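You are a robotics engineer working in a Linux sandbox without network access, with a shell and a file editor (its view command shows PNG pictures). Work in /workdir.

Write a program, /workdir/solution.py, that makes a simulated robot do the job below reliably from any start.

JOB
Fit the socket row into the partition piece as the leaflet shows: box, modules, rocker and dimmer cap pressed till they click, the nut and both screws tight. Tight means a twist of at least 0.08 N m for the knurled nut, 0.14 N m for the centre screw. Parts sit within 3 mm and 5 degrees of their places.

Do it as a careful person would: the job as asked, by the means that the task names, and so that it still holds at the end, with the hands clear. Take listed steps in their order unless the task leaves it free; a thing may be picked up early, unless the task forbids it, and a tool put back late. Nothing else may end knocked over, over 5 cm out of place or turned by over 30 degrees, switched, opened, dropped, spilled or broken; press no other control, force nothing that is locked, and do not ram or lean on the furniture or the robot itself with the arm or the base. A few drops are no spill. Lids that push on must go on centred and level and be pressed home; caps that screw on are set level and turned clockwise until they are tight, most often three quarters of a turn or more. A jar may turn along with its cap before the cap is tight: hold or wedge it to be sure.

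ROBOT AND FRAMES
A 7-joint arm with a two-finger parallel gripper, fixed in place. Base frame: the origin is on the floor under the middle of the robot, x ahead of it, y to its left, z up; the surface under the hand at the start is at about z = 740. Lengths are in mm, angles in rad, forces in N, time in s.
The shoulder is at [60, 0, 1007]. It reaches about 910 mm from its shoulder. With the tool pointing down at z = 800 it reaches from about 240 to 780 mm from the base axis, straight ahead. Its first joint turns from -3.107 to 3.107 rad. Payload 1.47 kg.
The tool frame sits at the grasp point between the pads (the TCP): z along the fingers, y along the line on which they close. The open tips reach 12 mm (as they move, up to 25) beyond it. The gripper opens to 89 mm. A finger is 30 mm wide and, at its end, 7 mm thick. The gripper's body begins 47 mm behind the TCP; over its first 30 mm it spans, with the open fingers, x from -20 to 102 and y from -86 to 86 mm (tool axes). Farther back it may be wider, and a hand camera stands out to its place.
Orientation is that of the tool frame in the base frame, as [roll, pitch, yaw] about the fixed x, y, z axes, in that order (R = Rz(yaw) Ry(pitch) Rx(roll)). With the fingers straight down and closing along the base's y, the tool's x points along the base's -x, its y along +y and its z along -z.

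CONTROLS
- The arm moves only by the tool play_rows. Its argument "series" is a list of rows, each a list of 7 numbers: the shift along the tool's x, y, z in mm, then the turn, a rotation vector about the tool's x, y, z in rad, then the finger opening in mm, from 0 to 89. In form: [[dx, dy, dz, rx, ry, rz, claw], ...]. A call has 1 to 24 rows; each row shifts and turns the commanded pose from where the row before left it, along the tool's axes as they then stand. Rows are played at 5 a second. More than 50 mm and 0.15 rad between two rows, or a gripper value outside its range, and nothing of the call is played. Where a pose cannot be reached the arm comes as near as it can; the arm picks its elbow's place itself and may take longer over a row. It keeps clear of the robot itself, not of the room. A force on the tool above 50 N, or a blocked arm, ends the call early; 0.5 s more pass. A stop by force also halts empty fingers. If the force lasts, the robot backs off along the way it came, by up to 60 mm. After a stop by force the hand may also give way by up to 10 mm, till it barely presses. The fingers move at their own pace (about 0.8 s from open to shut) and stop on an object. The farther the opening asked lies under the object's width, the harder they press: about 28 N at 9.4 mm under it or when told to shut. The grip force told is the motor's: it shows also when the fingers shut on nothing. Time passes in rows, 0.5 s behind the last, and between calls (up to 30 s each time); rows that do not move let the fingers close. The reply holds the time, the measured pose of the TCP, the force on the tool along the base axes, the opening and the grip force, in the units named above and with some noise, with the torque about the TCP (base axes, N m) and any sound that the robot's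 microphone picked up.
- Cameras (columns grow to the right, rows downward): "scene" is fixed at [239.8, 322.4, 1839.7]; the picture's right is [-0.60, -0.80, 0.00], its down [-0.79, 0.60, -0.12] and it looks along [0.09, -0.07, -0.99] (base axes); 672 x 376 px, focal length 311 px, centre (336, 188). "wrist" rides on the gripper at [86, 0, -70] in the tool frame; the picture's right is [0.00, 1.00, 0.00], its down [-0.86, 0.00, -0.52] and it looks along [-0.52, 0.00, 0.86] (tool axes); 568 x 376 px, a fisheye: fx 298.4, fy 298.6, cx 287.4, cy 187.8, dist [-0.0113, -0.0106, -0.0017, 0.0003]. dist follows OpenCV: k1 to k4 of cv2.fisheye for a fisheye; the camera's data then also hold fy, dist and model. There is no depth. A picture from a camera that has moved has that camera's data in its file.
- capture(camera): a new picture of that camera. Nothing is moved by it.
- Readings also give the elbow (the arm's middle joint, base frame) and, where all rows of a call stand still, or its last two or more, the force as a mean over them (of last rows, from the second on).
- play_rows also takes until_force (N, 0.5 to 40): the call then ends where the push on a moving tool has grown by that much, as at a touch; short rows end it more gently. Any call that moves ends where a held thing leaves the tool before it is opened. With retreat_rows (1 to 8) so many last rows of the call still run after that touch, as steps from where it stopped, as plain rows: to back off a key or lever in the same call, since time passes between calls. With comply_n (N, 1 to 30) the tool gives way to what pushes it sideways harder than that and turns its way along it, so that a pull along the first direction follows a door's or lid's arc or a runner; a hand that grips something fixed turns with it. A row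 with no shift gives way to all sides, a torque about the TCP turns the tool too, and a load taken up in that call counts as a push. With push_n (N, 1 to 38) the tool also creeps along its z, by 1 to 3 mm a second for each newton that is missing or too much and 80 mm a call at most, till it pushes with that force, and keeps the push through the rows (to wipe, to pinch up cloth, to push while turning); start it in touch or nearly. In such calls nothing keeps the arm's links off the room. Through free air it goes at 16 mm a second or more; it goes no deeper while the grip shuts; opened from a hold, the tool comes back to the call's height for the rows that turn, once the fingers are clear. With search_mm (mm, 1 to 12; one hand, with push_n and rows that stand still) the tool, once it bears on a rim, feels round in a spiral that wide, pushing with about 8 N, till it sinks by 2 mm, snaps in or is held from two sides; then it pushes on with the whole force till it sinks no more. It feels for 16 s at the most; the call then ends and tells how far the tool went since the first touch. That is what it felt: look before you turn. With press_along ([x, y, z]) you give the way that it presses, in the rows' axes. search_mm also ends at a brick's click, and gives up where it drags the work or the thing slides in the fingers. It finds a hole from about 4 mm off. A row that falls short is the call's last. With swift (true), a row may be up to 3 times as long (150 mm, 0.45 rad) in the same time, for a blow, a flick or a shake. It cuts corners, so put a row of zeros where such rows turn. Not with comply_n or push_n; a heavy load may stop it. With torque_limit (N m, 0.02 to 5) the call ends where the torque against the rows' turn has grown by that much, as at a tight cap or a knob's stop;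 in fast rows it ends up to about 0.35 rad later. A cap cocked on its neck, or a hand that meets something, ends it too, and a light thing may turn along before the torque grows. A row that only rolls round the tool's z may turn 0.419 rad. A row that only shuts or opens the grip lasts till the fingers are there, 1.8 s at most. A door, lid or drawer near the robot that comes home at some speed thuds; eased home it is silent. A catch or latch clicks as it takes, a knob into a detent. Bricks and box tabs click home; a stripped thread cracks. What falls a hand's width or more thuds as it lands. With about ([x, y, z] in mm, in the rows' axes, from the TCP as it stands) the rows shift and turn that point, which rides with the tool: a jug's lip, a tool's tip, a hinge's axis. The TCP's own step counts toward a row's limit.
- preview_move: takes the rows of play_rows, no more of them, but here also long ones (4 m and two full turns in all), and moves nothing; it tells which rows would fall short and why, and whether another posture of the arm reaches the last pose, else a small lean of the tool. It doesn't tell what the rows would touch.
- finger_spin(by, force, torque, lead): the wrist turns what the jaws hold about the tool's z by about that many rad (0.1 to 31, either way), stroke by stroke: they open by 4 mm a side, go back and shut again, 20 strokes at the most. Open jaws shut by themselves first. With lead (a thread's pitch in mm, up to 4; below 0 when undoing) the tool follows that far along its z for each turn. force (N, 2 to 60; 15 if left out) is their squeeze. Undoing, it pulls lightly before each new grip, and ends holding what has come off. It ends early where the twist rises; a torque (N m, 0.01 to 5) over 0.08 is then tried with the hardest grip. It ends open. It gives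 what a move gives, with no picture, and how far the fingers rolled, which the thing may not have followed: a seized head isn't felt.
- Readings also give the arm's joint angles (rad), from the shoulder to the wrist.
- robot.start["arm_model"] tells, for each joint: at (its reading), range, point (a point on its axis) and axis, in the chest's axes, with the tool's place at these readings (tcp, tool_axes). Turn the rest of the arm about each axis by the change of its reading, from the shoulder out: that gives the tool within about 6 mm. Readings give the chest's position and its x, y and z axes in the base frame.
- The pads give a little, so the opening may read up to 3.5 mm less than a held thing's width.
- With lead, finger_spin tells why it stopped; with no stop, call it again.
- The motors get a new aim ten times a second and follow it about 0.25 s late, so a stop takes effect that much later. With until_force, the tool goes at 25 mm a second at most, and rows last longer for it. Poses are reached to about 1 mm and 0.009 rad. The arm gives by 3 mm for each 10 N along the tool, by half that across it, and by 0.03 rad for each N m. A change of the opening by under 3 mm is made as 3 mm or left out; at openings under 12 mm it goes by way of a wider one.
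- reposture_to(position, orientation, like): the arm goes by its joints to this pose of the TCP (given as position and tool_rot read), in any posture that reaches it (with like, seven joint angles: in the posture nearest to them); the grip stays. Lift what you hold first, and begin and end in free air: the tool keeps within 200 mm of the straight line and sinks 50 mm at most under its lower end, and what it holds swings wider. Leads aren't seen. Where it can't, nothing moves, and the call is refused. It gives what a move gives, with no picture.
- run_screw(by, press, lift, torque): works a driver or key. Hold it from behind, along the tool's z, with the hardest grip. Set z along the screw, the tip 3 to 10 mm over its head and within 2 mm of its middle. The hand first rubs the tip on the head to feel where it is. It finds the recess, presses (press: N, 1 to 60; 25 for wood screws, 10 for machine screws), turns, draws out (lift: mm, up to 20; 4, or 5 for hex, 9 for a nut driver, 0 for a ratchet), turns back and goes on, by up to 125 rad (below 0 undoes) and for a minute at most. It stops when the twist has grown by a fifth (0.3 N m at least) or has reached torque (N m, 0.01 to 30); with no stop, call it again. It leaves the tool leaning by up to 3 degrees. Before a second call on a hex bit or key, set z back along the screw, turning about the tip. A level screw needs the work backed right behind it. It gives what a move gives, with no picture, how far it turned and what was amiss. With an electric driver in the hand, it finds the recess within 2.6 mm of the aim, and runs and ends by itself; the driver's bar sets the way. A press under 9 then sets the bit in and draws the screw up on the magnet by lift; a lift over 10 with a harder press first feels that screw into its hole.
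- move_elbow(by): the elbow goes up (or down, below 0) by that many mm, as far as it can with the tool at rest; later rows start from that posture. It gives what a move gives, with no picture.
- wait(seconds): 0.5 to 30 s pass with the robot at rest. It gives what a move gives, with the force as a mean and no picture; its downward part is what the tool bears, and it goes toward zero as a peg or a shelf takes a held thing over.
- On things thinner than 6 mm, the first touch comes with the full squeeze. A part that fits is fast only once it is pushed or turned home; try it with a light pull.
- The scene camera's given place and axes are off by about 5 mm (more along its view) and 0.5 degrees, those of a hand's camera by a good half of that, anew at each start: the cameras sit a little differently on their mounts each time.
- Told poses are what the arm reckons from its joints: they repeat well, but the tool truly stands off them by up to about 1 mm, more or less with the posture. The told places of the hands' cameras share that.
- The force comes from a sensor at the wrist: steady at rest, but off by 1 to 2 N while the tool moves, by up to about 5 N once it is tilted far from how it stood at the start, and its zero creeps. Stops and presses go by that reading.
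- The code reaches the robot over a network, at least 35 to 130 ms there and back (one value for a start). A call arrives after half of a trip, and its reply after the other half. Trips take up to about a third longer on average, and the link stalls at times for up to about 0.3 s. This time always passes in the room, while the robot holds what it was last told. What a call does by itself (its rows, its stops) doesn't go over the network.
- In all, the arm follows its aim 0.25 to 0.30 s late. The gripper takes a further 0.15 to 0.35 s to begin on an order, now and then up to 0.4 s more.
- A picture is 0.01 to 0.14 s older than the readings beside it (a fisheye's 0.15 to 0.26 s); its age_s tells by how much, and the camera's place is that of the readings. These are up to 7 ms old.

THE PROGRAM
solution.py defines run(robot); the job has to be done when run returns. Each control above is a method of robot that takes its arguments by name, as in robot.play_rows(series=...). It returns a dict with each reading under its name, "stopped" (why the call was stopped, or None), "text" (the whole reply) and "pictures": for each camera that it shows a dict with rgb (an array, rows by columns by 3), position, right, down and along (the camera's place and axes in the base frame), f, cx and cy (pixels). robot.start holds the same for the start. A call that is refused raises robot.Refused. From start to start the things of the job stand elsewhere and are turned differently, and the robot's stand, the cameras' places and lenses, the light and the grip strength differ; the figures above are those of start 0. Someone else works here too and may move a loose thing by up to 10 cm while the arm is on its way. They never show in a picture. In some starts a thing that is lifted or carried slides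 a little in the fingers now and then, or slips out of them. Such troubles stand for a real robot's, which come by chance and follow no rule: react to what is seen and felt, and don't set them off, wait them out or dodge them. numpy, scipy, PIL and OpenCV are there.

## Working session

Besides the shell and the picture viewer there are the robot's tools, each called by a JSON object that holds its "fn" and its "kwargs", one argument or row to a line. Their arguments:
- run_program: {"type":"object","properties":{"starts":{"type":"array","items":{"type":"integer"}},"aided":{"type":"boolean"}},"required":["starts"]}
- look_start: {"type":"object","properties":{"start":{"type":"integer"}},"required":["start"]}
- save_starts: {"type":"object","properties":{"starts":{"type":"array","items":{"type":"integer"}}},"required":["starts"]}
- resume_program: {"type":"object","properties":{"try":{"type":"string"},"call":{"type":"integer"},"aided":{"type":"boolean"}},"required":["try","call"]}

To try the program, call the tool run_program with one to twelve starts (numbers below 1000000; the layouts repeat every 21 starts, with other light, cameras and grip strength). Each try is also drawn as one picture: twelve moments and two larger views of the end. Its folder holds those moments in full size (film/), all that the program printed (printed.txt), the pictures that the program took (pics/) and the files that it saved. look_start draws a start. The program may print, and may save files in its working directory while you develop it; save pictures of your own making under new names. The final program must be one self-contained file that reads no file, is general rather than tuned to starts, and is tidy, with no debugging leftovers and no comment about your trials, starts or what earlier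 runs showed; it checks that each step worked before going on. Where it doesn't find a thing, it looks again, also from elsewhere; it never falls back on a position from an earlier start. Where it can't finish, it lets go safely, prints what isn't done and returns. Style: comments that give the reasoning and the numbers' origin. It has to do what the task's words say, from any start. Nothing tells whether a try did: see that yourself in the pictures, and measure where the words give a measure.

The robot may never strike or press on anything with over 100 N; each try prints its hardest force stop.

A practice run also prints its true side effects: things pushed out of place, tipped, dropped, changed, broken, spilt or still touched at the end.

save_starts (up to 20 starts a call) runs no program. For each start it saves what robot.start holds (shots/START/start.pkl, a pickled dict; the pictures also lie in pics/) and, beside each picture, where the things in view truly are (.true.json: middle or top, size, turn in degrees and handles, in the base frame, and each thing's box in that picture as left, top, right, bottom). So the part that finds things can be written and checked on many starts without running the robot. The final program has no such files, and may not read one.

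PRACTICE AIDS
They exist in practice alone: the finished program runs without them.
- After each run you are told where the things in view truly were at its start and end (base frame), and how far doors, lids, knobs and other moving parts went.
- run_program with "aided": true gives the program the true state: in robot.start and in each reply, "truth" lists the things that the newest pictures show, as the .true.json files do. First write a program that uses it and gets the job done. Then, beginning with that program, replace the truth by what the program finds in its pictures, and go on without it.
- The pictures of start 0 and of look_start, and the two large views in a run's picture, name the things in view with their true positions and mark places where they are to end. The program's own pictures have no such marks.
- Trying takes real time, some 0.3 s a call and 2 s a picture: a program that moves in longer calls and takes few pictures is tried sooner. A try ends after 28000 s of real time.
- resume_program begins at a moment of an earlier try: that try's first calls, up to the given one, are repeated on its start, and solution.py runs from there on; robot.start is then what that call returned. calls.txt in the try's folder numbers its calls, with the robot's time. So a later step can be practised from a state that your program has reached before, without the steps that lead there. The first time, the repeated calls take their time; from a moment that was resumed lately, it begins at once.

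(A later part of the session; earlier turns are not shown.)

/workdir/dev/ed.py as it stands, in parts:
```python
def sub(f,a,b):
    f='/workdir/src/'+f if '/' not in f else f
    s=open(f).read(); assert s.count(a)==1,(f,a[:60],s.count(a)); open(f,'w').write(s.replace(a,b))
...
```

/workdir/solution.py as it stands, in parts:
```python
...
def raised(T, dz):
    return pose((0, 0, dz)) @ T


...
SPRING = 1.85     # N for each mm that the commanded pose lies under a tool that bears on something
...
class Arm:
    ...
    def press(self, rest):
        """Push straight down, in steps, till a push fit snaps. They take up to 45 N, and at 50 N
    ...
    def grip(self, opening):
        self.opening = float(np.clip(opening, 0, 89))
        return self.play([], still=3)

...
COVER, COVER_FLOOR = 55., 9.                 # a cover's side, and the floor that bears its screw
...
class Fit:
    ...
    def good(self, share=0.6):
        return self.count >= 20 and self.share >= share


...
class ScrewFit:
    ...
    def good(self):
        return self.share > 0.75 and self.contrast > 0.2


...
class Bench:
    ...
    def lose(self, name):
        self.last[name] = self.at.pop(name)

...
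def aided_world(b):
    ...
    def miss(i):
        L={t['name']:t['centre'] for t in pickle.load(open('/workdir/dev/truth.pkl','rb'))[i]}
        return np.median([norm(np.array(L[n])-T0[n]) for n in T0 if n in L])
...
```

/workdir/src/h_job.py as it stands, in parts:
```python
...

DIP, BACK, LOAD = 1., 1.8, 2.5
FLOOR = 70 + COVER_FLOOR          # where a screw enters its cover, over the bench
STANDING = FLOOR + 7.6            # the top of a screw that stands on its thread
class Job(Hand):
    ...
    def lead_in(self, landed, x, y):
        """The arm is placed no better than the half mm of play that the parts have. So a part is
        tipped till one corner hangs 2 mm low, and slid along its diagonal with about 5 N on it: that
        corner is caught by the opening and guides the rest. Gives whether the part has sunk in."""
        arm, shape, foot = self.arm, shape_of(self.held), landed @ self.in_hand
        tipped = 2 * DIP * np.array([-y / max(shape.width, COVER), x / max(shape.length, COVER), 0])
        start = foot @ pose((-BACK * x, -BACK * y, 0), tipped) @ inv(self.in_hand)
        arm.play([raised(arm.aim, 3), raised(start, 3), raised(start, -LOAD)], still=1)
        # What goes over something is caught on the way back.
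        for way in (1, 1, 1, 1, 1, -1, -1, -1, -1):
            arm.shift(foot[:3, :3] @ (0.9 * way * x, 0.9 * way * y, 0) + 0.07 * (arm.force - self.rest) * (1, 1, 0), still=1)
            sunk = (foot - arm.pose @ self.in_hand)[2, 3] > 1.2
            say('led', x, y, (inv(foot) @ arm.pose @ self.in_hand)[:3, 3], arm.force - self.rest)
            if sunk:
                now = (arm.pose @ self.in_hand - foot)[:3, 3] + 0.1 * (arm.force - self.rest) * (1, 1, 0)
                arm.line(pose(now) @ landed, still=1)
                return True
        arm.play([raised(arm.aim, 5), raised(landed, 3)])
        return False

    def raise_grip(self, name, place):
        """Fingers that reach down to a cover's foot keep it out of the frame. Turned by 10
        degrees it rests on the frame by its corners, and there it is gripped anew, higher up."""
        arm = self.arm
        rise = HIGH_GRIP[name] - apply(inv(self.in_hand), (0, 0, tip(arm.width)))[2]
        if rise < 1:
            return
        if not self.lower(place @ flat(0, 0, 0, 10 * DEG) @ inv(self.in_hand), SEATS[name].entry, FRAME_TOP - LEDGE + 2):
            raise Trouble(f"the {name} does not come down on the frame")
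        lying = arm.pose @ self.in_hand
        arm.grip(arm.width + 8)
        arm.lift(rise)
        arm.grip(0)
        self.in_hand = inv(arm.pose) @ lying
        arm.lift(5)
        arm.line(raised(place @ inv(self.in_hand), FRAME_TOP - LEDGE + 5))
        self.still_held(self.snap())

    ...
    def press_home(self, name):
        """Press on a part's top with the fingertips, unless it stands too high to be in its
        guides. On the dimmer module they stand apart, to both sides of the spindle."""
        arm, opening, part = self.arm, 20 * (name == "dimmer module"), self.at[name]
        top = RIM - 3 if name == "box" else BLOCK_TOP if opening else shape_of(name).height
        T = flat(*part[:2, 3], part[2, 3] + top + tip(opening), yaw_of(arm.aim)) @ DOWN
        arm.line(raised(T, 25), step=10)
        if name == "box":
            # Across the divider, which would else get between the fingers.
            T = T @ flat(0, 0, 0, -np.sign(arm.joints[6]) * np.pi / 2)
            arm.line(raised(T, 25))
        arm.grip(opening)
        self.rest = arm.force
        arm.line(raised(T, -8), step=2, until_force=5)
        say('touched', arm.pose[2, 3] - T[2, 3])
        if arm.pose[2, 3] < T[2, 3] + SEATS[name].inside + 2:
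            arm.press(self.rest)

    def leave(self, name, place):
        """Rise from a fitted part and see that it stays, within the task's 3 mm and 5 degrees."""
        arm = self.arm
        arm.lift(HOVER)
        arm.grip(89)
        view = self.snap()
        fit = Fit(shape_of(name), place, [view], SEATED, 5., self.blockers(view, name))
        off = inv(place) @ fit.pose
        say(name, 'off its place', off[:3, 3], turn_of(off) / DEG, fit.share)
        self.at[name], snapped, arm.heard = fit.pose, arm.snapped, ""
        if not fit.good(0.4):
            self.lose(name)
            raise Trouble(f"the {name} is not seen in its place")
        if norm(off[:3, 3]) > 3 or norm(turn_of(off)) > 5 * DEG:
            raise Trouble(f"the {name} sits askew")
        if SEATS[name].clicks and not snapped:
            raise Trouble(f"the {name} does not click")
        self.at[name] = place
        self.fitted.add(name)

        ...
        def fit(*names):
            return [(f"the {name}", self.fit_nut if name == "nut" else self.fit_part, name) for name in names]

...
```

```bash
cd /workdir && grep -n "grip dimmer" runs/052*/trace.txt; awk '/grip dimmer/{f=1} f' runs/052*/trace.txt | cut -c1-210 | head -90
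```

```text
283:grip dimmer module heading 180.0 lean 0.007636552123173738 opening 86.0 tool [-0.   -0.   32.03] 70 True cost 0.0
grip dimmer module heading 180.0 lean 0.007636552123173738 opening 86.0 tool [-0.   -0.   32.03] 70 True cost 0.0
  #272 rows3  t 410.9 [316.4, -381.5, 927.1] F [-0.7, 0.3, -0.1] w 88.8 0.0 j3 -0.06 
  #273 reposture_to  t 412.4 [113.1, -449.9, 861.4] F [-1.2, 0.0, -0.1] w 88.8 0.0 j3 -0.06 
  #274 rows1  t 413.2 [113.3, -449.8, 861.4] F [-0.8, -0.3, 0.2] w 88.8 0.0 j3 -0.06 
  #275 capture 26 None
   fit 71 ['dimmer module'] [ 112.39 -449.88  739.79] [-0.01 -0.05 38.83] share 1.00 n 160 str 0.86
   squared 0.8552349274184653 0.7783185614035746
  #276 rows3  t 415.1 [113.3, -449.9, 861.4] F [-0.8, 0.0, -0.1] w 86.0 0.0 j3 -0.06 
  #277 rows1  t 415.9 [112.0, -449.9, 846.8] F [-0.5, -0.6, 0.1] w 86.0 0.0 j3 -0.07 
  #278 rows13 {'until_force': 6} t 419.6 [112.3, -449.3, 771.7] F [-0.6, 0.1, 0.0] w 86.0 0.1 j3 -0.07 
  #279 rows3  t 421.4 [112.6, -449.5, 771.9] F [-0.6, -0.4, 0.2] w 69.6 27.8 j3 -0.07 
  #280 rows4  t 422.8 [112.5, -449.5, 861.8] F [-0.7, 0.2, -1.0] w 69.6 27.4 j3 -0.10 
  #281 rows1  t 423.6 [112.5, -449.7, 861.6] F [-1.1, 0.2, -0.9] w 69.6 27.7 j3 -0.10 
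  #282 capture 27 dimmer module
   fit 72 ['dimmer module'] [ 112.33 -449.82  829.05] [-0.05 -0.12 38.55] share 0.85 n 117 str 0.54
in hand [ 0.14  0.13 32.55] [   0.33   -0.19 -179.55]
  #283 rows7  t 425.8 [267.4, -431.8, 885.3] F [-0.8, -0.2, -0.4] w 69.6 27.9 j3 0.02 
  #284 reposture_to  t 426.7 [266.9, -431.7, 885.5] F [-1.3, -0.1, -0.5] w 69.6 27.8 j3 0.02 
  #285 rows1  t 427.5 [266.9, -431.7, 885.5] F [-0.9, 0.0, -0.7] w 69.6 27.2 j3 0.02 
  #286 capture 28 dimmer module
   fit 73 ['dimmer module'] [ 266.65 -431.79  852.88] [ 0.05  0.07 44.36] share 0.83 n 117 str 0.54
   fit 74 ['dimmer module'] [ 265.7  -433.46  854.08] [-0.02 -0.13 44.28] share 0.74 n 117 str 0.53
   fit 75 ['dimmer module'] [ 262.91 -434.04  849.35] [-0.84  2.15 44.35] share 0.28 n 115 str 0.15
   fit 76 ['dimmer module'] [ 266.36 -431.72  844.45] [-0.33  1.01 44.24] share 0.21 n 131 str 0.10
   fit 77 ['dimmer module'] [ 266.43 -432.09  839.18] [-0.4   0.83 44.46] share 0.08 n 131 str 0.03
   fit 78 ['dimmer module'] [ 269.99 -428.05  855.14] [ 0.71 -1.5  44.11] share 0.28 n 118 str 0.21
   fit 79 ['dimmer module'] [ 262.27 -436.3   853.82] [ 1.19 -2.55 43.95] share 0.32 n 131 str 0.20
   fit 80 ['dimmer module'] [ 278.3  -420.03  855.88] [ 0.3  -0.59 44.77] share 0.27 n 117 str 0.21
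   fit 81 ['dimmer module'] [ 256.32 -442.03  853.53] [ 1.4  -3.06 43.95] share 0.33 n 136 str 0.20
in hand [ 0.11  0.16 32.62] [   0.29   -0.26 -179.58]
   fit 82 ['partition'] [ 343.37 -357.29  739.7 ] [   0.03    0.01 -135.43] share 0.98 n 86 str 0.74
  #287 rows1 {'until_force': 8} t 430.0 [267.7, -431.8, 850.5] F [-1.3, 0.4, -0.9] w 69.6 27.8 j3 0.01 
  #288 rows11 {'until_force': 5} t 432.8 [267.8, -431.9, 822.4] F [-1.1, 0.7, 0.6] w 69.6 28.1 j3 0.00 
landed 12.121718915178803 [106.31   0.65  50.08]
  #289 rows3  t 434.4 [267.8, -431.9, 822.5] F [-0.8, 0.4, 0.3] w 76.8 0.0 j3 0.00 
  #290 rows5  t 436.0 [267.5, -431.2, 866.6] F [-0.7, 0.0, -0.1] w 76.8 0.0 j3 -0.01 
  #291 rows3  t 438.0 [267.6, -431.4, 866.6] F [-0.8, -0.1, 0.1] w 20.4 0.0 j3 -0.01 
  #292 rows17 {'until_force': 5} t 441.7 [267.9, -432.3, 842.3] F [-0.8, 0.5, 0.2] w 20.4 0.0 j3 -0.01 stopped in row 15: FORCE
touched 1.347177472070598
  #293 rows3  t 442.9 [267.9, -432.5, 842.2] F [-2.4, 2.5, 8.1] w 20.8 0.5 j3 -0.01 
  #294 rows3  t 444.7 [268.9, -434.1, 841.9] F [-1.6, 2.0, 16.5] w 21.2 0.0 j3 -0.01 
  #295 rows3  t 446.9 [268.7, -434.0, 841.3] F [-1.8, 4.5, 25.3] w 26.4 8.2 j3 -0.01 
  #296 rows3  t 448.0 [268.6, -433.8, 842.4] F [-0.9, 1.5, 3.5] w 20.4 0.3 j3 -0.02 stopped in row 2: the held thing left the tool; the commanded pose is now the measured one
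  #297 rows3  t 449.2 [267.5, -432.9, 931.7] F [-0.8, 0.5, -0.7] w 20.4 0.0 j3 -0.04 
  #298 rows3  t 451.2 [267.6, -433.0, 931.5] F [-0.9, 0.2, -0.3] w 88.8 0.1 j3 -0.04 
  #299 rows1  t 452.0 [267.6, -433.0, 931.5] F [-1.0, 0.2, -0.1] w 88.8 0.1 j3 -0.04 
  #300 capture 29 None
   fit 83 ['dimmer module'] [ 267.54 -432.75  778.66] [-0.04  0.32 44.8 ] share 0.88 n 137 str 0.72
dimmer module off its place [-0.46 -0.55  1.01] [0.09 0.33 0.23] 0.8832116788321168
  #301 rows1  t 453.0 [267.5, -432.5, 939.6] F [-0.7, 0.3, 0.1] w 88.8 0.0 j3 -0.04 
grip frame heading 90.0 lean 0.3248521654752421 opening 40.0 tool [-0.    0.   25.64] 24 False cost 10.0
  #302 rows3  t 454.4 [267.6, -432.6, 939.4] F [-0.8, -0.2, 0.0] w 88.8 0.2 j3 -0.04 
  #303 reposture_to  t 458.0 [527.1, -193.3, 854.7] F [-0.7, 0.1, -0.1] w 88.8 0.0 j3 0.04 
  #304 rows1  t 458.8 [527.0, -192.9, 854.9] F [-0.7, 0.1, 0.4] w 88.8 0.0 j3 0.04 
  #305 capture 30 None
   fit 84 ['frame'] [ 526.38 -193.84  739.12] [ -0.01  -0.08 -46.57] share 0.98 n 478 str 0.78
  #306 rows3  t 461.0 [527.3, -193.9, 855.0] F [-0.9, 0.1, 0.0] w 40.0 0.0 j3 0.04 
  #307 rows1  t 461.8 [526.8, -194.1, 840.1] F [-0.6, 0.2, -0.1] w 40.0 0.0 j3 0.04 
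  #308 rows13 {'until_force': 6} t 465.4 [526.5, -193.5, 764.7] F [-0.8, 0.0, 0.0] w 40.0 0.0 j3 -0.01 
  #309 rows3  t 467.1 [526.3, -193.4, 765.2] F [-1.1, 1.1, 1.9] w 23.6 27.8 j3 -0.00 
  #310 rows4  t 468.5 [525.6, -193.5, 854.3] F [-0.9, 0.4, -0.7] w 23.6 27.9 j3 -0.01 
  #311 rows1  t 469.3 [526.1, -193.6, 854.4] F [-0.7, 0.4, -0.5] w 23.6 28.2 j3 -0.01 
  #312 capture 31 frame
   fit 85 ['frame'] [ 526.13 -193.78  829.08] [ -0.01  -0.01 -46.85] share 0.87 n 408 str 0.71
in hand [-0.1   0.06 25.32] [ 0.14 -0.16 90.16]
  #313 rows24  t 478.9 [106.1, -427.5, 895.9] F [-0.7, 0.3, -0.7] w 23.6 28.2 j3 -0.56 
  #314 rows5  t 480.5 [37.7, -418.3, 854.9] F [-0.4, 0.0, -0.9] w 23.6 28.0 j3 -0.65 
  #315 reposture_to  t 481.9 [37.9, -418.3, 855.1] F [-0.4, -0.2, -1.1] w 23.6 28.1 j3 -0.65 
  #316 rows1  t 482.7 [37.8, -418.3, 855.0] F [-0.6, -0.1, -0.9] w 23.6 28.1 j3 -0.65 
  #317 capture 32 frame
   fit 86 ['frame'] [  37.58 -418.38  829.64] [  -0.19   -0.01 -135.53] share 0.86 n 406 str 0.70
in hand [-0.1   0.07 25.36] [ 0.1  -0.18 90.21]
  #318 rows16 {'until_force': 4} t 486.7 [38.6, -418.1, 776.6] F [-0.8, 0.2, -1.0] w 23.6 27.9 j3 -0.58 
  #319 rows8 {'until_force': 3} t 488.8 [38.5, -418.2, 765.2] F [-0.9, 0.2, 0.0] w 23.6 27.5 j3 -0.56 stopped in row 8: FORCE
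set down 0.14206460667787724 roll 8.537736462515939e-07 lean 0.1904917356753915
  #320 rows3  t 490.4 [38.6, -418.1, 765.2] F [-0.7, 0.1, -0.4] w 36.9 0.0 j3 -0.56 
  #321 rows3  t 491.6 [38.4, -417.9, 805.4] F [-0.6, -0.2, -0.1] w 36.9 0.0 j3 -0.63 
  #322 rows2  t 492.6 [38.3, -418.5, 854.9] F [-0.7, 0.0, 0.2] w 36.9 0.1 j3 -0.66 
grip frame heading 0.0 lean 0.0 opening 89 tool [ 0.    0.   16.53] 81 True cost 0.0
  #323 rows3  t 494.9 [37.9, -418.7, 855.4] F [-0.8, -0.1, 0.4] w 88.8 0.0 j3 -0.66 
  #324 reposture_to  t 497.5 [38.0, -418.2, 846.2] F [-0.5, -0.1, -0.1] w 88.8 0.0 j3 -0.09 
  #325 rows1  t 498.3 [38.2, -418.4, 846.0] F [0.0, -0.1, 0.1] w 88.8 0.1 j3 -0.09 
  #326 capture 33 None
   fit 87 ['frame'] [  38.54 -417.79  739.62] [   0.03    0.02 -135.55] share 0.95 n 370 str 0.79
  #327 rows3  t 499.7 [38.2, -418.4, 846.0] F [-0.5, 0.1, -0.1] w 88.8 0.1 j3 -0.09 
  #328 rows1  t 500.5 [38.8, -417.6, 831.1] F [-0.7, 0.2, 0.2] w 88.8 0.0 j3 -0.09 
  #329 rows13 {'until_force': 6} t 504.1 [38.7, -417.8, 755.8] F [-0.9, 0.0, 0.0] w 88.8 0.0 j3 -0.04 
  #330 rows3  t 505.9 [38.6, -417.8, 756.1] F [-1.0, 0.5, 0.3] w 81.2 27.7 j3 -0.04 
  #331 rows4  t 507.3 [38.3, -417.7, 846.8] F [-0.6, 0.4, -0.8] w 81.2 27.8 j3 -0.07 
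  #332 rows1  t 508.1 [38.4, -417.8, 846.3] F [-0.6, 0.3, -0.8] w 81.2 27.4 j3 -0.07 
```

```bash
cd /workdir && awk '/grip dimmer module/{f=1} f' runs/049_start60/trace.txt | cut -c1-210 | sed -n 14,55p;  awk '/grip box/{f=1} f' runs/052*/trace.txt | cut -c1-210 | sed -n 60,100p
```

```text
  #247 capture 46 dimmer module
   fit 94 ['dimmer module'] [ 111.99 -450.03  829.13] [ 0.11  0.1  38.51] share 0.81 n 117 str 0.52
   fit 95 ['dimmer module'] [ 111.9  -449.9   829.17] [ 0.58 -1.16 38.43] share 0.62 n 118 str 0.43
   fit 96 ['dimmer module'] [ 110.95 -448.41  825.06] [-0.11  0.09 38.7 ] share 0.28 n 127 str 0.21
   fit 97 ['dimmer module'] [ 109.67 -451.67  819.5 ] [-0.5   1.79 38.48] share 0.15 n 131 str 0.06
   fit 98 ['dimmer module'] [ 111.71 -448.81  816.14] [ 0.53 -1.23 38.66] share 0.16 n 128 str 0.06
   fit 99 ['dimmer module'] [ 116.67 -446.55  829.57] [-0.38  1.38 38.94] share 0.37 n 115 str 0.24
   fit 100 ['dimmer module'] [ 105.75 -454.66  831.58] [ 0.32 -0.76 38.46] share 0.35 n 117 str 0.28
   fit 101 ['dimmer module'] [ 124.07 -440.57  829.36] [-0.62  2.13 38.96] share 0.40 n 115 str 0.23
   fit 102 ['dimmer module'] [ 100.59 -459.5   829.98] [ 0.07 -0.15 38.57] share 0.33 n 135 str 0.24
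in hand [ 0.02 -0.07 32.07] [  -0.1    -0.06 -179.8 ]
  #248 rows7  t 389.1 [267.1, -431.5, 884.5] F [-0.8, 0.0, -1.1] w 69.6 28.0 j3 0.02 
  #249 reposture_to  t 390.0 [266.9, -431.1, 884.4] F [-0.6, 0.4, -0.9] w 69.6 28.0 j3 0.02 
  #250 rows1  t 390.9 [266.9, -431.1, 884.4] F [-0.5, 0.4, -0.8] w 69.6 27.7 j3 0.02 
  #251 capture 47 dimmer module
   fit 103 ['dimmer module'] [ 267.1  -430.95  852.15] [ 0.04 -0.14 44.5 ] share 0.84 n 117 str 0.53
   fit 104 ['dimmer module'] [ 266.22 -432.44  853.2 ] [-0.03 -0.43 44.45] share 0.76 n 117 str 0.54
   fit 105 ['dimmer module'] [ 264.55 -432.05  848.94] [-0.9   2.24 44.69] share 0.35 n 116 str 0.22
   fit 106 ['dimmer module'] [ 266.43 -430.59  842.5 ] [-0.29  0.63 44.52] share 0.23 n 131 str 0.10
   fit 107 ['dimmer module'] [ 267.01 -430.71  840.26] [ 0.87 -2.1  44.51] share 0.14 n 132 str 0.07
   fit 108 ['dimmer module'] [ 271.2  -426.46  855.  ] [ 0.53 -1.11 44.73] share 0.33 n 115 str 0.26
   fit 109 ['dimmer module'] [ 260.81 -436.83  854.79] [ 0.22 -0.66 44.56] share 0.33 n 118 str 0.27
   fit 110 ['dimmer module'] [ 277.62 -420.16  855.1 ] [ 0.48 -1.06 44.83] share 0.32 n 116 str 0.24
   fit 111 ['dimmer module'] [ 254.47 -442.94  854.84] [-0.44  1.29 44.47] share 0.51 n 123 str 0.35
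in hand [-0.15 -0.01 32.25] [  -0.05   -0.03 -179.72]
   fit 112 ['partition'] [ 343.42 -357.31  739.69] [   0.06    0.02 -135.4 ] share 0.99 n 87 str 0.74
  #252 rows1 {'until_force': 8} t 393.4 [267.0, -432.3, 849.9] F [-0.7, 0.2, -0.9] w 69.6 27.7 j3 0.02 
  #253 rows11 {'until_force': 5} t 396.3 [267.1, -432.4, 822.5] F [-0.9, 0.0, 0.1] w 69.6 27.4 j3 0.01 stopped in row 11: FORCE
landed 12.645390495435777 [106.66   0.73  50.55]
  #254 rows3  t 398.0 [267.1, -432.4, 822.5] F [-1.1, 0.1, -0.2] w 76.8 0.2 j3 0.01 
  #255 rows5  t 399.6 [267.2, -432.1, 865.9] F [-0.4, 0.2, 0.3] w 76.8 0.0 j3 0.00 
  #256 rows3  t 401.6 [267.2, -432.1, 865.8] F [-0.6, 0.4, 0.4] w 19.6 0.1 j3 0.00 
  #257 rows17 {'until_force': 5} t 405.2 [267.3, -431.7, 842.2] F [-0.9, 0.4, 0.9] w 19.6 0.0 j3 -0.00 stopped in row 15: FORCE
touched 1.2979562118637205
  #258 rows3  t 406.4 [268.0, -432.6, 841.9] F [-1.8, 3.3, 9.2] w 19.6 0.6 j3 -0.01 
  #259 rows3  t 407.7 [268.1, -432.7, 841.8] F [-3.0, 4.9, 17.5] w 20.0 1.7 j3 -0.01 
  #260 rows3  t 408.9 [268.2, -432.9, 841.5] F [-2.6, 7.6, 25.9] w 20.8 2.8 j3 -0.01 
  #261 rows3  t 410.9 [268.2, -432.8, 840.8] F [-2.9, 6.7, 32.0] w 21.2 3.1 j3 -0.01 heard: snap
  #262 rows7  t 412.3 [267.0, -431.5, 840.9] F [-0.5, 0.2, 1.2] w 20.0 0.0 j3 -0.01 stopped in row 4: the held thing left the tool; the commanded pose is now the measured one
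  #263 rows3  t 413.5 [267.0, -431.8, 931.0] F [-0.4, 0.0, -0.5] w 20.0 0.0 j3 -0.03 
  #264 rows3  t 415.8 [267.1, -431.9, 930.8] F [-0.9, 0.2, -0.5] w 88.8 0.0 j3 -0.03 
  #265 rows1  t 416.6 [267.1, -431.9, 930.8] F [-0.8, 0.4, -0.6] w 88.8 0.0 j3 -0.03 
  #143 rows1 {'until_force': 8} t 210.1 [343.6, -356.7, 851.2] F [-0.4, 0.4, -1.0] w 2.0 24.3 j3 0.01 
  #144 rows24 {'until_force': 5} t 212.1 [343.1, -356.9, 842.5] F [-1.0, 0.5, -0.9] w 2.0 24.2 j3 0.01 stopped in row 7: FORCE
landed 39.93916321708036 [-0.19  0.3  57.92]
  #145 rows5  t 213.7 [343.4, -357.4, 851.0] F [0.0, 0.3, -1.1] w 2.0 24.7 j3 0.01 
  #146 rows1  t 214.5 [343.4, -357.4, 850.8] F [-0.1, 0.1, -1.5] w 2.0 24.0 j3 0.01 
  #147 capture 7 box
   fit 9 ['box'] [ 343.42 -357.39  805.94] [  -0.09   -0.06 -135.48] share 0.99 n 270 str 0.75
in hand [ 0.06 -0.04 44.86] [ 0.02  0.11 90.27]
  #148 rows1  t 215.4 [343.4, -357.4, 851.5] F [0.1, 0.0, -1.1] w 2.0 24.6 j3 0.01 
  #149 rows1 {'until_force': 8} t 216.2 [343.4, -357.4, 851.4] F [0.0, 0.1, -0.9] w 2.0 24.3 j3 0.01 
  #150 rows24 {'until_force': 5} t 221.6 [342.8, -356.8, 804.1] F [-0.9, 0.1, -1.1] w 2.0 24.5 j3 0.00 
  #151 rows2 {'until_force': 5} t 222.8 [342.8, -357.0, 803.9] F [-0.2, -0.4, 1.0] w 2.0 24.3 j3 0.00 stopped in row 2: FORCE
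landed 1.3539587965767623 [ 0.04  0.14 19.34]
  #152 rows24  t 228.2 [342.6, -357.3, 850.7] F [-0.1, -0.3, -1.3] w 2.0 24.4 j3 -0.00 
  #153 rows1  t 229.1 [342.6, -357.2, 850.4] F [-0.2, -0.2, -1.2] w 2.0 24.4 j3 -0.00 
  #154 capture 8 box
   fit 10 ['box'] [ 342.59 -357.23  805.54] [  -0.07   -0.09 -135.49] share 0.99 n 270 str 0.77
in hand [ 0.06  0.01 44.86] [ 0.04  0.12 90.28]
  #155 rows1  t 230.0 [342.9, -357.8, 849.8] F [-0.6, -0.2, -1.2] w 2.0 24.5 j3 -0.00 
  #156 rows1 {'until_force': 8} t 230.8 [342.9, -357.6, 850.5] F [-0.4, -0.1, -0.9] w 2.0 24.8 j3 -0.00 
  #157 rows24 {'until_force': 5} t 236.2 [342.9, -356.9, 803.8] F [-0.9, 0.3, -0.8] w 2.0 24.5 j3 -0.01 
  #158 rows2 {'until_force': 5} t 237.2 [342.9, -357.0, 803.8] F [-1.3, 0.5, 0.6] w 2.0 24.2 j3 -0.01 stopped in row 2: FORCE
landed 1.2530022489862631 [ 0.03  0.22 19.24]
  #159 rows3  t 238.4 [343.0, -357.2, 803.6] F [-2.4, 3.2, 8.8] w 2.0 24.6 j3 -0.01 
  #160 rows3  t 239.6 [342.7, -356.9, 802.7] F [-5.0, 5.9, 16.2] w 2.0 25.1 j3 -0.01 heard: snap
  #161 rows3  t 240.8 [342.6, -356.8, 802.7] F [-1.0, 1.5, 5.6] w 2.0 24.6 j3 -0.01 
  #162 rows3  t 243.3 [342.6, -356.8, 802.7] F [-0.2, 0.3, 0.2] w 15.9 0.0 j3 -0.01 
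  #163 rows3  t 244.5 [342.9, -357.0, 890.4] F [-0.4, 0.2, 0.5] w 15.9 0.0 j3 -0.02 
  #164 rows3  t 246.5 [342.9, -357.1, 889.9] F [-0.6, 0.0, 0.1] w 88.8 0.1 j3 -0.02 
  #165 rows1  t 247.3 [342.9, -357.1, 889.9] F [-0.6, -0.4, -0.2] w 88.8 0.1 j3 -0.02 
  #166 capture 9 None
   fit 11 ['box'] [ 343.   -356.79  757.58] [   0.07   -0.13 -135.33] share 1.00 n 260 str 0.77
box off its place [-0.4  -0.4  -0.11] [0.13 0.02 0.04] 0.9961538461538462
grip power module heading 90.0 lean 0.007524799121650889 opening 62.0 tool [-0.    0.   53.12] 46.0 True cost 12.0
  #167 rows3  t 249.0 [342.9, -357.1, 889.9] F [-0.4, -0.3, -0.5] w 88.8 0.1 j3 -0.02 
  #168 reposture_to  t 251.6 [100.9, -584.9, 882.9] F [-0.5, -0.1, 0.2] w 88.8 0.1 j3 -0.03 
  #169 rows1  t 252.4 [101.2, -584.7, 883.0] F [-0.6, 0.0, 0.1] w 88.8 0.0 j3 -0.03 
  #170 capture 10 None
   fit 12 ['power module'] [ 101.29 -584.57  739.59] [  0.03  -0.04 -86.78] share 0.97 n 165 str 0.73
   squared 0.726809997789559 0.5728098927359194
  #171 rows3  t 254.5 [101.2, -584.7, 883.0] F [-0.3, -0.4, 0.0] w 62.0 0.1 j3 -0.03 
```

```bash
cd /workdir && grep -h "off its place" runs/04[4-9]*/trace.txt runs/05*/trace.txt | python3 -c "
import sys,collections
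d=collections.defaultdict(list)
for l in sys.stdin:
    d[l.split(' off its')[0]].append(round(float(l.split()[-1]),2))
for k,v in d.items(): print(k,len(v),sorted(v)[:10])
"; grep -h "heard" runs/04[5-9]*/trace.txt | sed 's/.*heard/heard/' | cut -c1-30 | sort | uniq -c; grep -n "thud" runs/049*/trace.txt | cut -c1-200
```

```text
box 39 [0.85, 0.94, 0.94, 0.95, 0.95, 0.96, 0.97, 0.97, 0.97, 0.97]
power module 35 [0.94, 0.95, 0.96, 0.96, 0.96, 0.97, 0.97, 0.98, 0.98, 0.98]
data module 35 [0.81, 0.86, 0.89, 0.89, 0.89, 0.89, 0.9, 0.9, 0.91, 0.94]
switch module 33 [0.81, 0.84, 0.84, 0.88, 0.91, 0.91, 0.91, 0.93, 0.93, 0.93]
dimmer module 32 [0.37, 0.83, 0.85, 0.85, 0.85, 0.88, 0.88, 0.88, 0.88, 0.88]
frame 31 [0.83, 0.84, 0.84, 0.85, 0.86, 0.87, 0.89, 0.9, 0.9, 0.9]
socket cover 28 [0.4, 0.96, 0.98, 0.98, 0.98, 0.99, 0.99, 0.99, 0.99, 0.99]
data cover 29 [0.77, 0.82, 0.83, 0.84, 0.84, 0.85, 0.87, 0.87, 0.88, 0.88]
rocker 27 [0.76, 0.81, 0.84, 0.9, 0.92, 0.93, 0.94, 0.94, 0.96, 0.97]
dimmer cover 22 [0.87, 0.9, 0.9, 0.92, 0.93, 0.94, 0.94, 0.94, 0.95, 0.95]
nut 19 [0.82, 0.88, 0.94, 0.94, 0.94, 0.97, 0.97, 0.97, 0.97, 0.97]
cap 17 [0.98, 0.99, 0.99, 0.99, 0.99, 1.0, 1.0, 1.0, 1.0, 1.0]
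     33 heard: click
      2 heard: click, click
      5 heard: pop
      1 heard: pop | stops so far: 1, 
    171 heard: snap
      3 heard: snap | stopped in row 2
      3 heard: snap | stopped in row 3
      4 heard: snap | stops so far: 1,
      1 heard: snap, pop
     20 heard: thud
      3 heard: thud | stopped in row 1
      1 heard: thud | stopped in row 4
      1 heard: thud | stopped in row 6
      1 heard: thud | stopped: the hel
      5 heard: thud | stops so far: 1,
      3 heard: thud, thud
      1 heard: thud, thud | stopped in
runs/049_start55/trace.txt:617:  #371 rows3  t 627.2 [389.3, 450.5, 927.7] F [-0.1, -0.5, 0.6] w 88.7 0.0 j3 0.02  | heard: thud
runs/049_start56/trace.txt:730:  #461 rows24  t 806.2 [591.4, 67.7, 1049.4] F [0.7, -1.1, -0.8] w 8.8 2.5 j3 -0.24 heard: thud | stopped in row 19: the held thing left the tool; the commanded pose is 
runs/049_start56/trace.txt:855:  #564 rows24  t 1080.4 [661.0, 109.3, 952.4] F [1.2, -0.7, -0.7] w 0.0 6.7 j3 -0.09 heard: thud, thud | stopped in row 13: the held thing left the tool; the commanded p
runs/049_start61/trace.txt:548:  #372 rows16  t 717.9 [676.9, 171.7, 874.9] F [0.2, -0.4, 0.7] w 10.1 2.0 j3 -0.07 heard: thud | stopped in row 6: the held thing left the tool; the commanded pose is n
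```

```bash
cd /workdir && cat > /tmp/e.py <<'EOF'
import sys; sys.path.insert(0,'/workdir/dev')
from ed import *
sub('h_job.py','''        """Press on a part's top with the fingertips, unless it stands too high to be in its
        guides. On the dimmer module they stand apart, to both sides of the spindle."""''',
'''        """Press on a part's top with the fingertips, unless it stands too high to be in its guides.
        On the dimmer module they come down beside the bush and shut on it; open, they would splay."""''')
sub('h_job.py','''            arm.press(self.rest)

    def leave''','''            arm.grip(0)
            arm.press(self.rest)
            arm.grip(opening)

    def leave''')
sub('h_job.py','if not fit.good(0.4):','if not fit.good(0.6):')
sub('h_job.py','''DIP, BACK, LOAD = 1., 1.8, 2.5
''','')
sub('h_job.py','tipped = 2 * DIP * np.array([-y / max(shape.width, COVER), x / max(shape.length, COVER), 0])','tipped = 2 * np.array([-y / max(shape.width, COVER), x / max(shape.length, COVER), 0])')
sub('h_job.py','(-BACK * x, -BACK * y, 0)','(-1.8 * x, -1.8 * y, 0)')
sub('h_job.py','raised(start, -LOAD)','raised(start, -5 / SPRING)')
sub('g_take.py','''            self.lose(name)
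        arm.slipped = False
''','''            self.lose(name)
        elif not self.held and arm.opening == 0 and arm.width > 1:
            arm.grip(arm.width + 10)
        arm.slipped = False
''')
EOF
python3 /tmp/e.py; ./build.sh dev/t7.py; python3 -c "import ast;ast.parse(open('solution.py').read())"; rm -rf src_053; cp -r src src_053; cat dev/rec.sh; df -h . | tail -1
```

```text
#!/bin/bash
# rec.sh run [pattern]: recovery lines
for f in /workdir/runs/$1*/trace.txt; do echo "== $(basename $(dirname $f))"; grep -a -E "^(INJECT|FOUND|TROUBLE [^i]|TROUBLE in r|FAILED|dropped in|set down|bad width|rake|moved|grip .*False cost [2-9][0-9]$2)" $f | sed -E 's/([0-9]\.[0-9])[0-9]+( |$|,|\])/\1\2/g; s/array//g; s/ +/ /g; s/heading .* lean/lean/; s/opening.*\]//; s/[()]//g; s/\.0([],])/\1/g' | uniq | cut -c1-130; done
/dev/vda        252G   12G   70G  14% /
```

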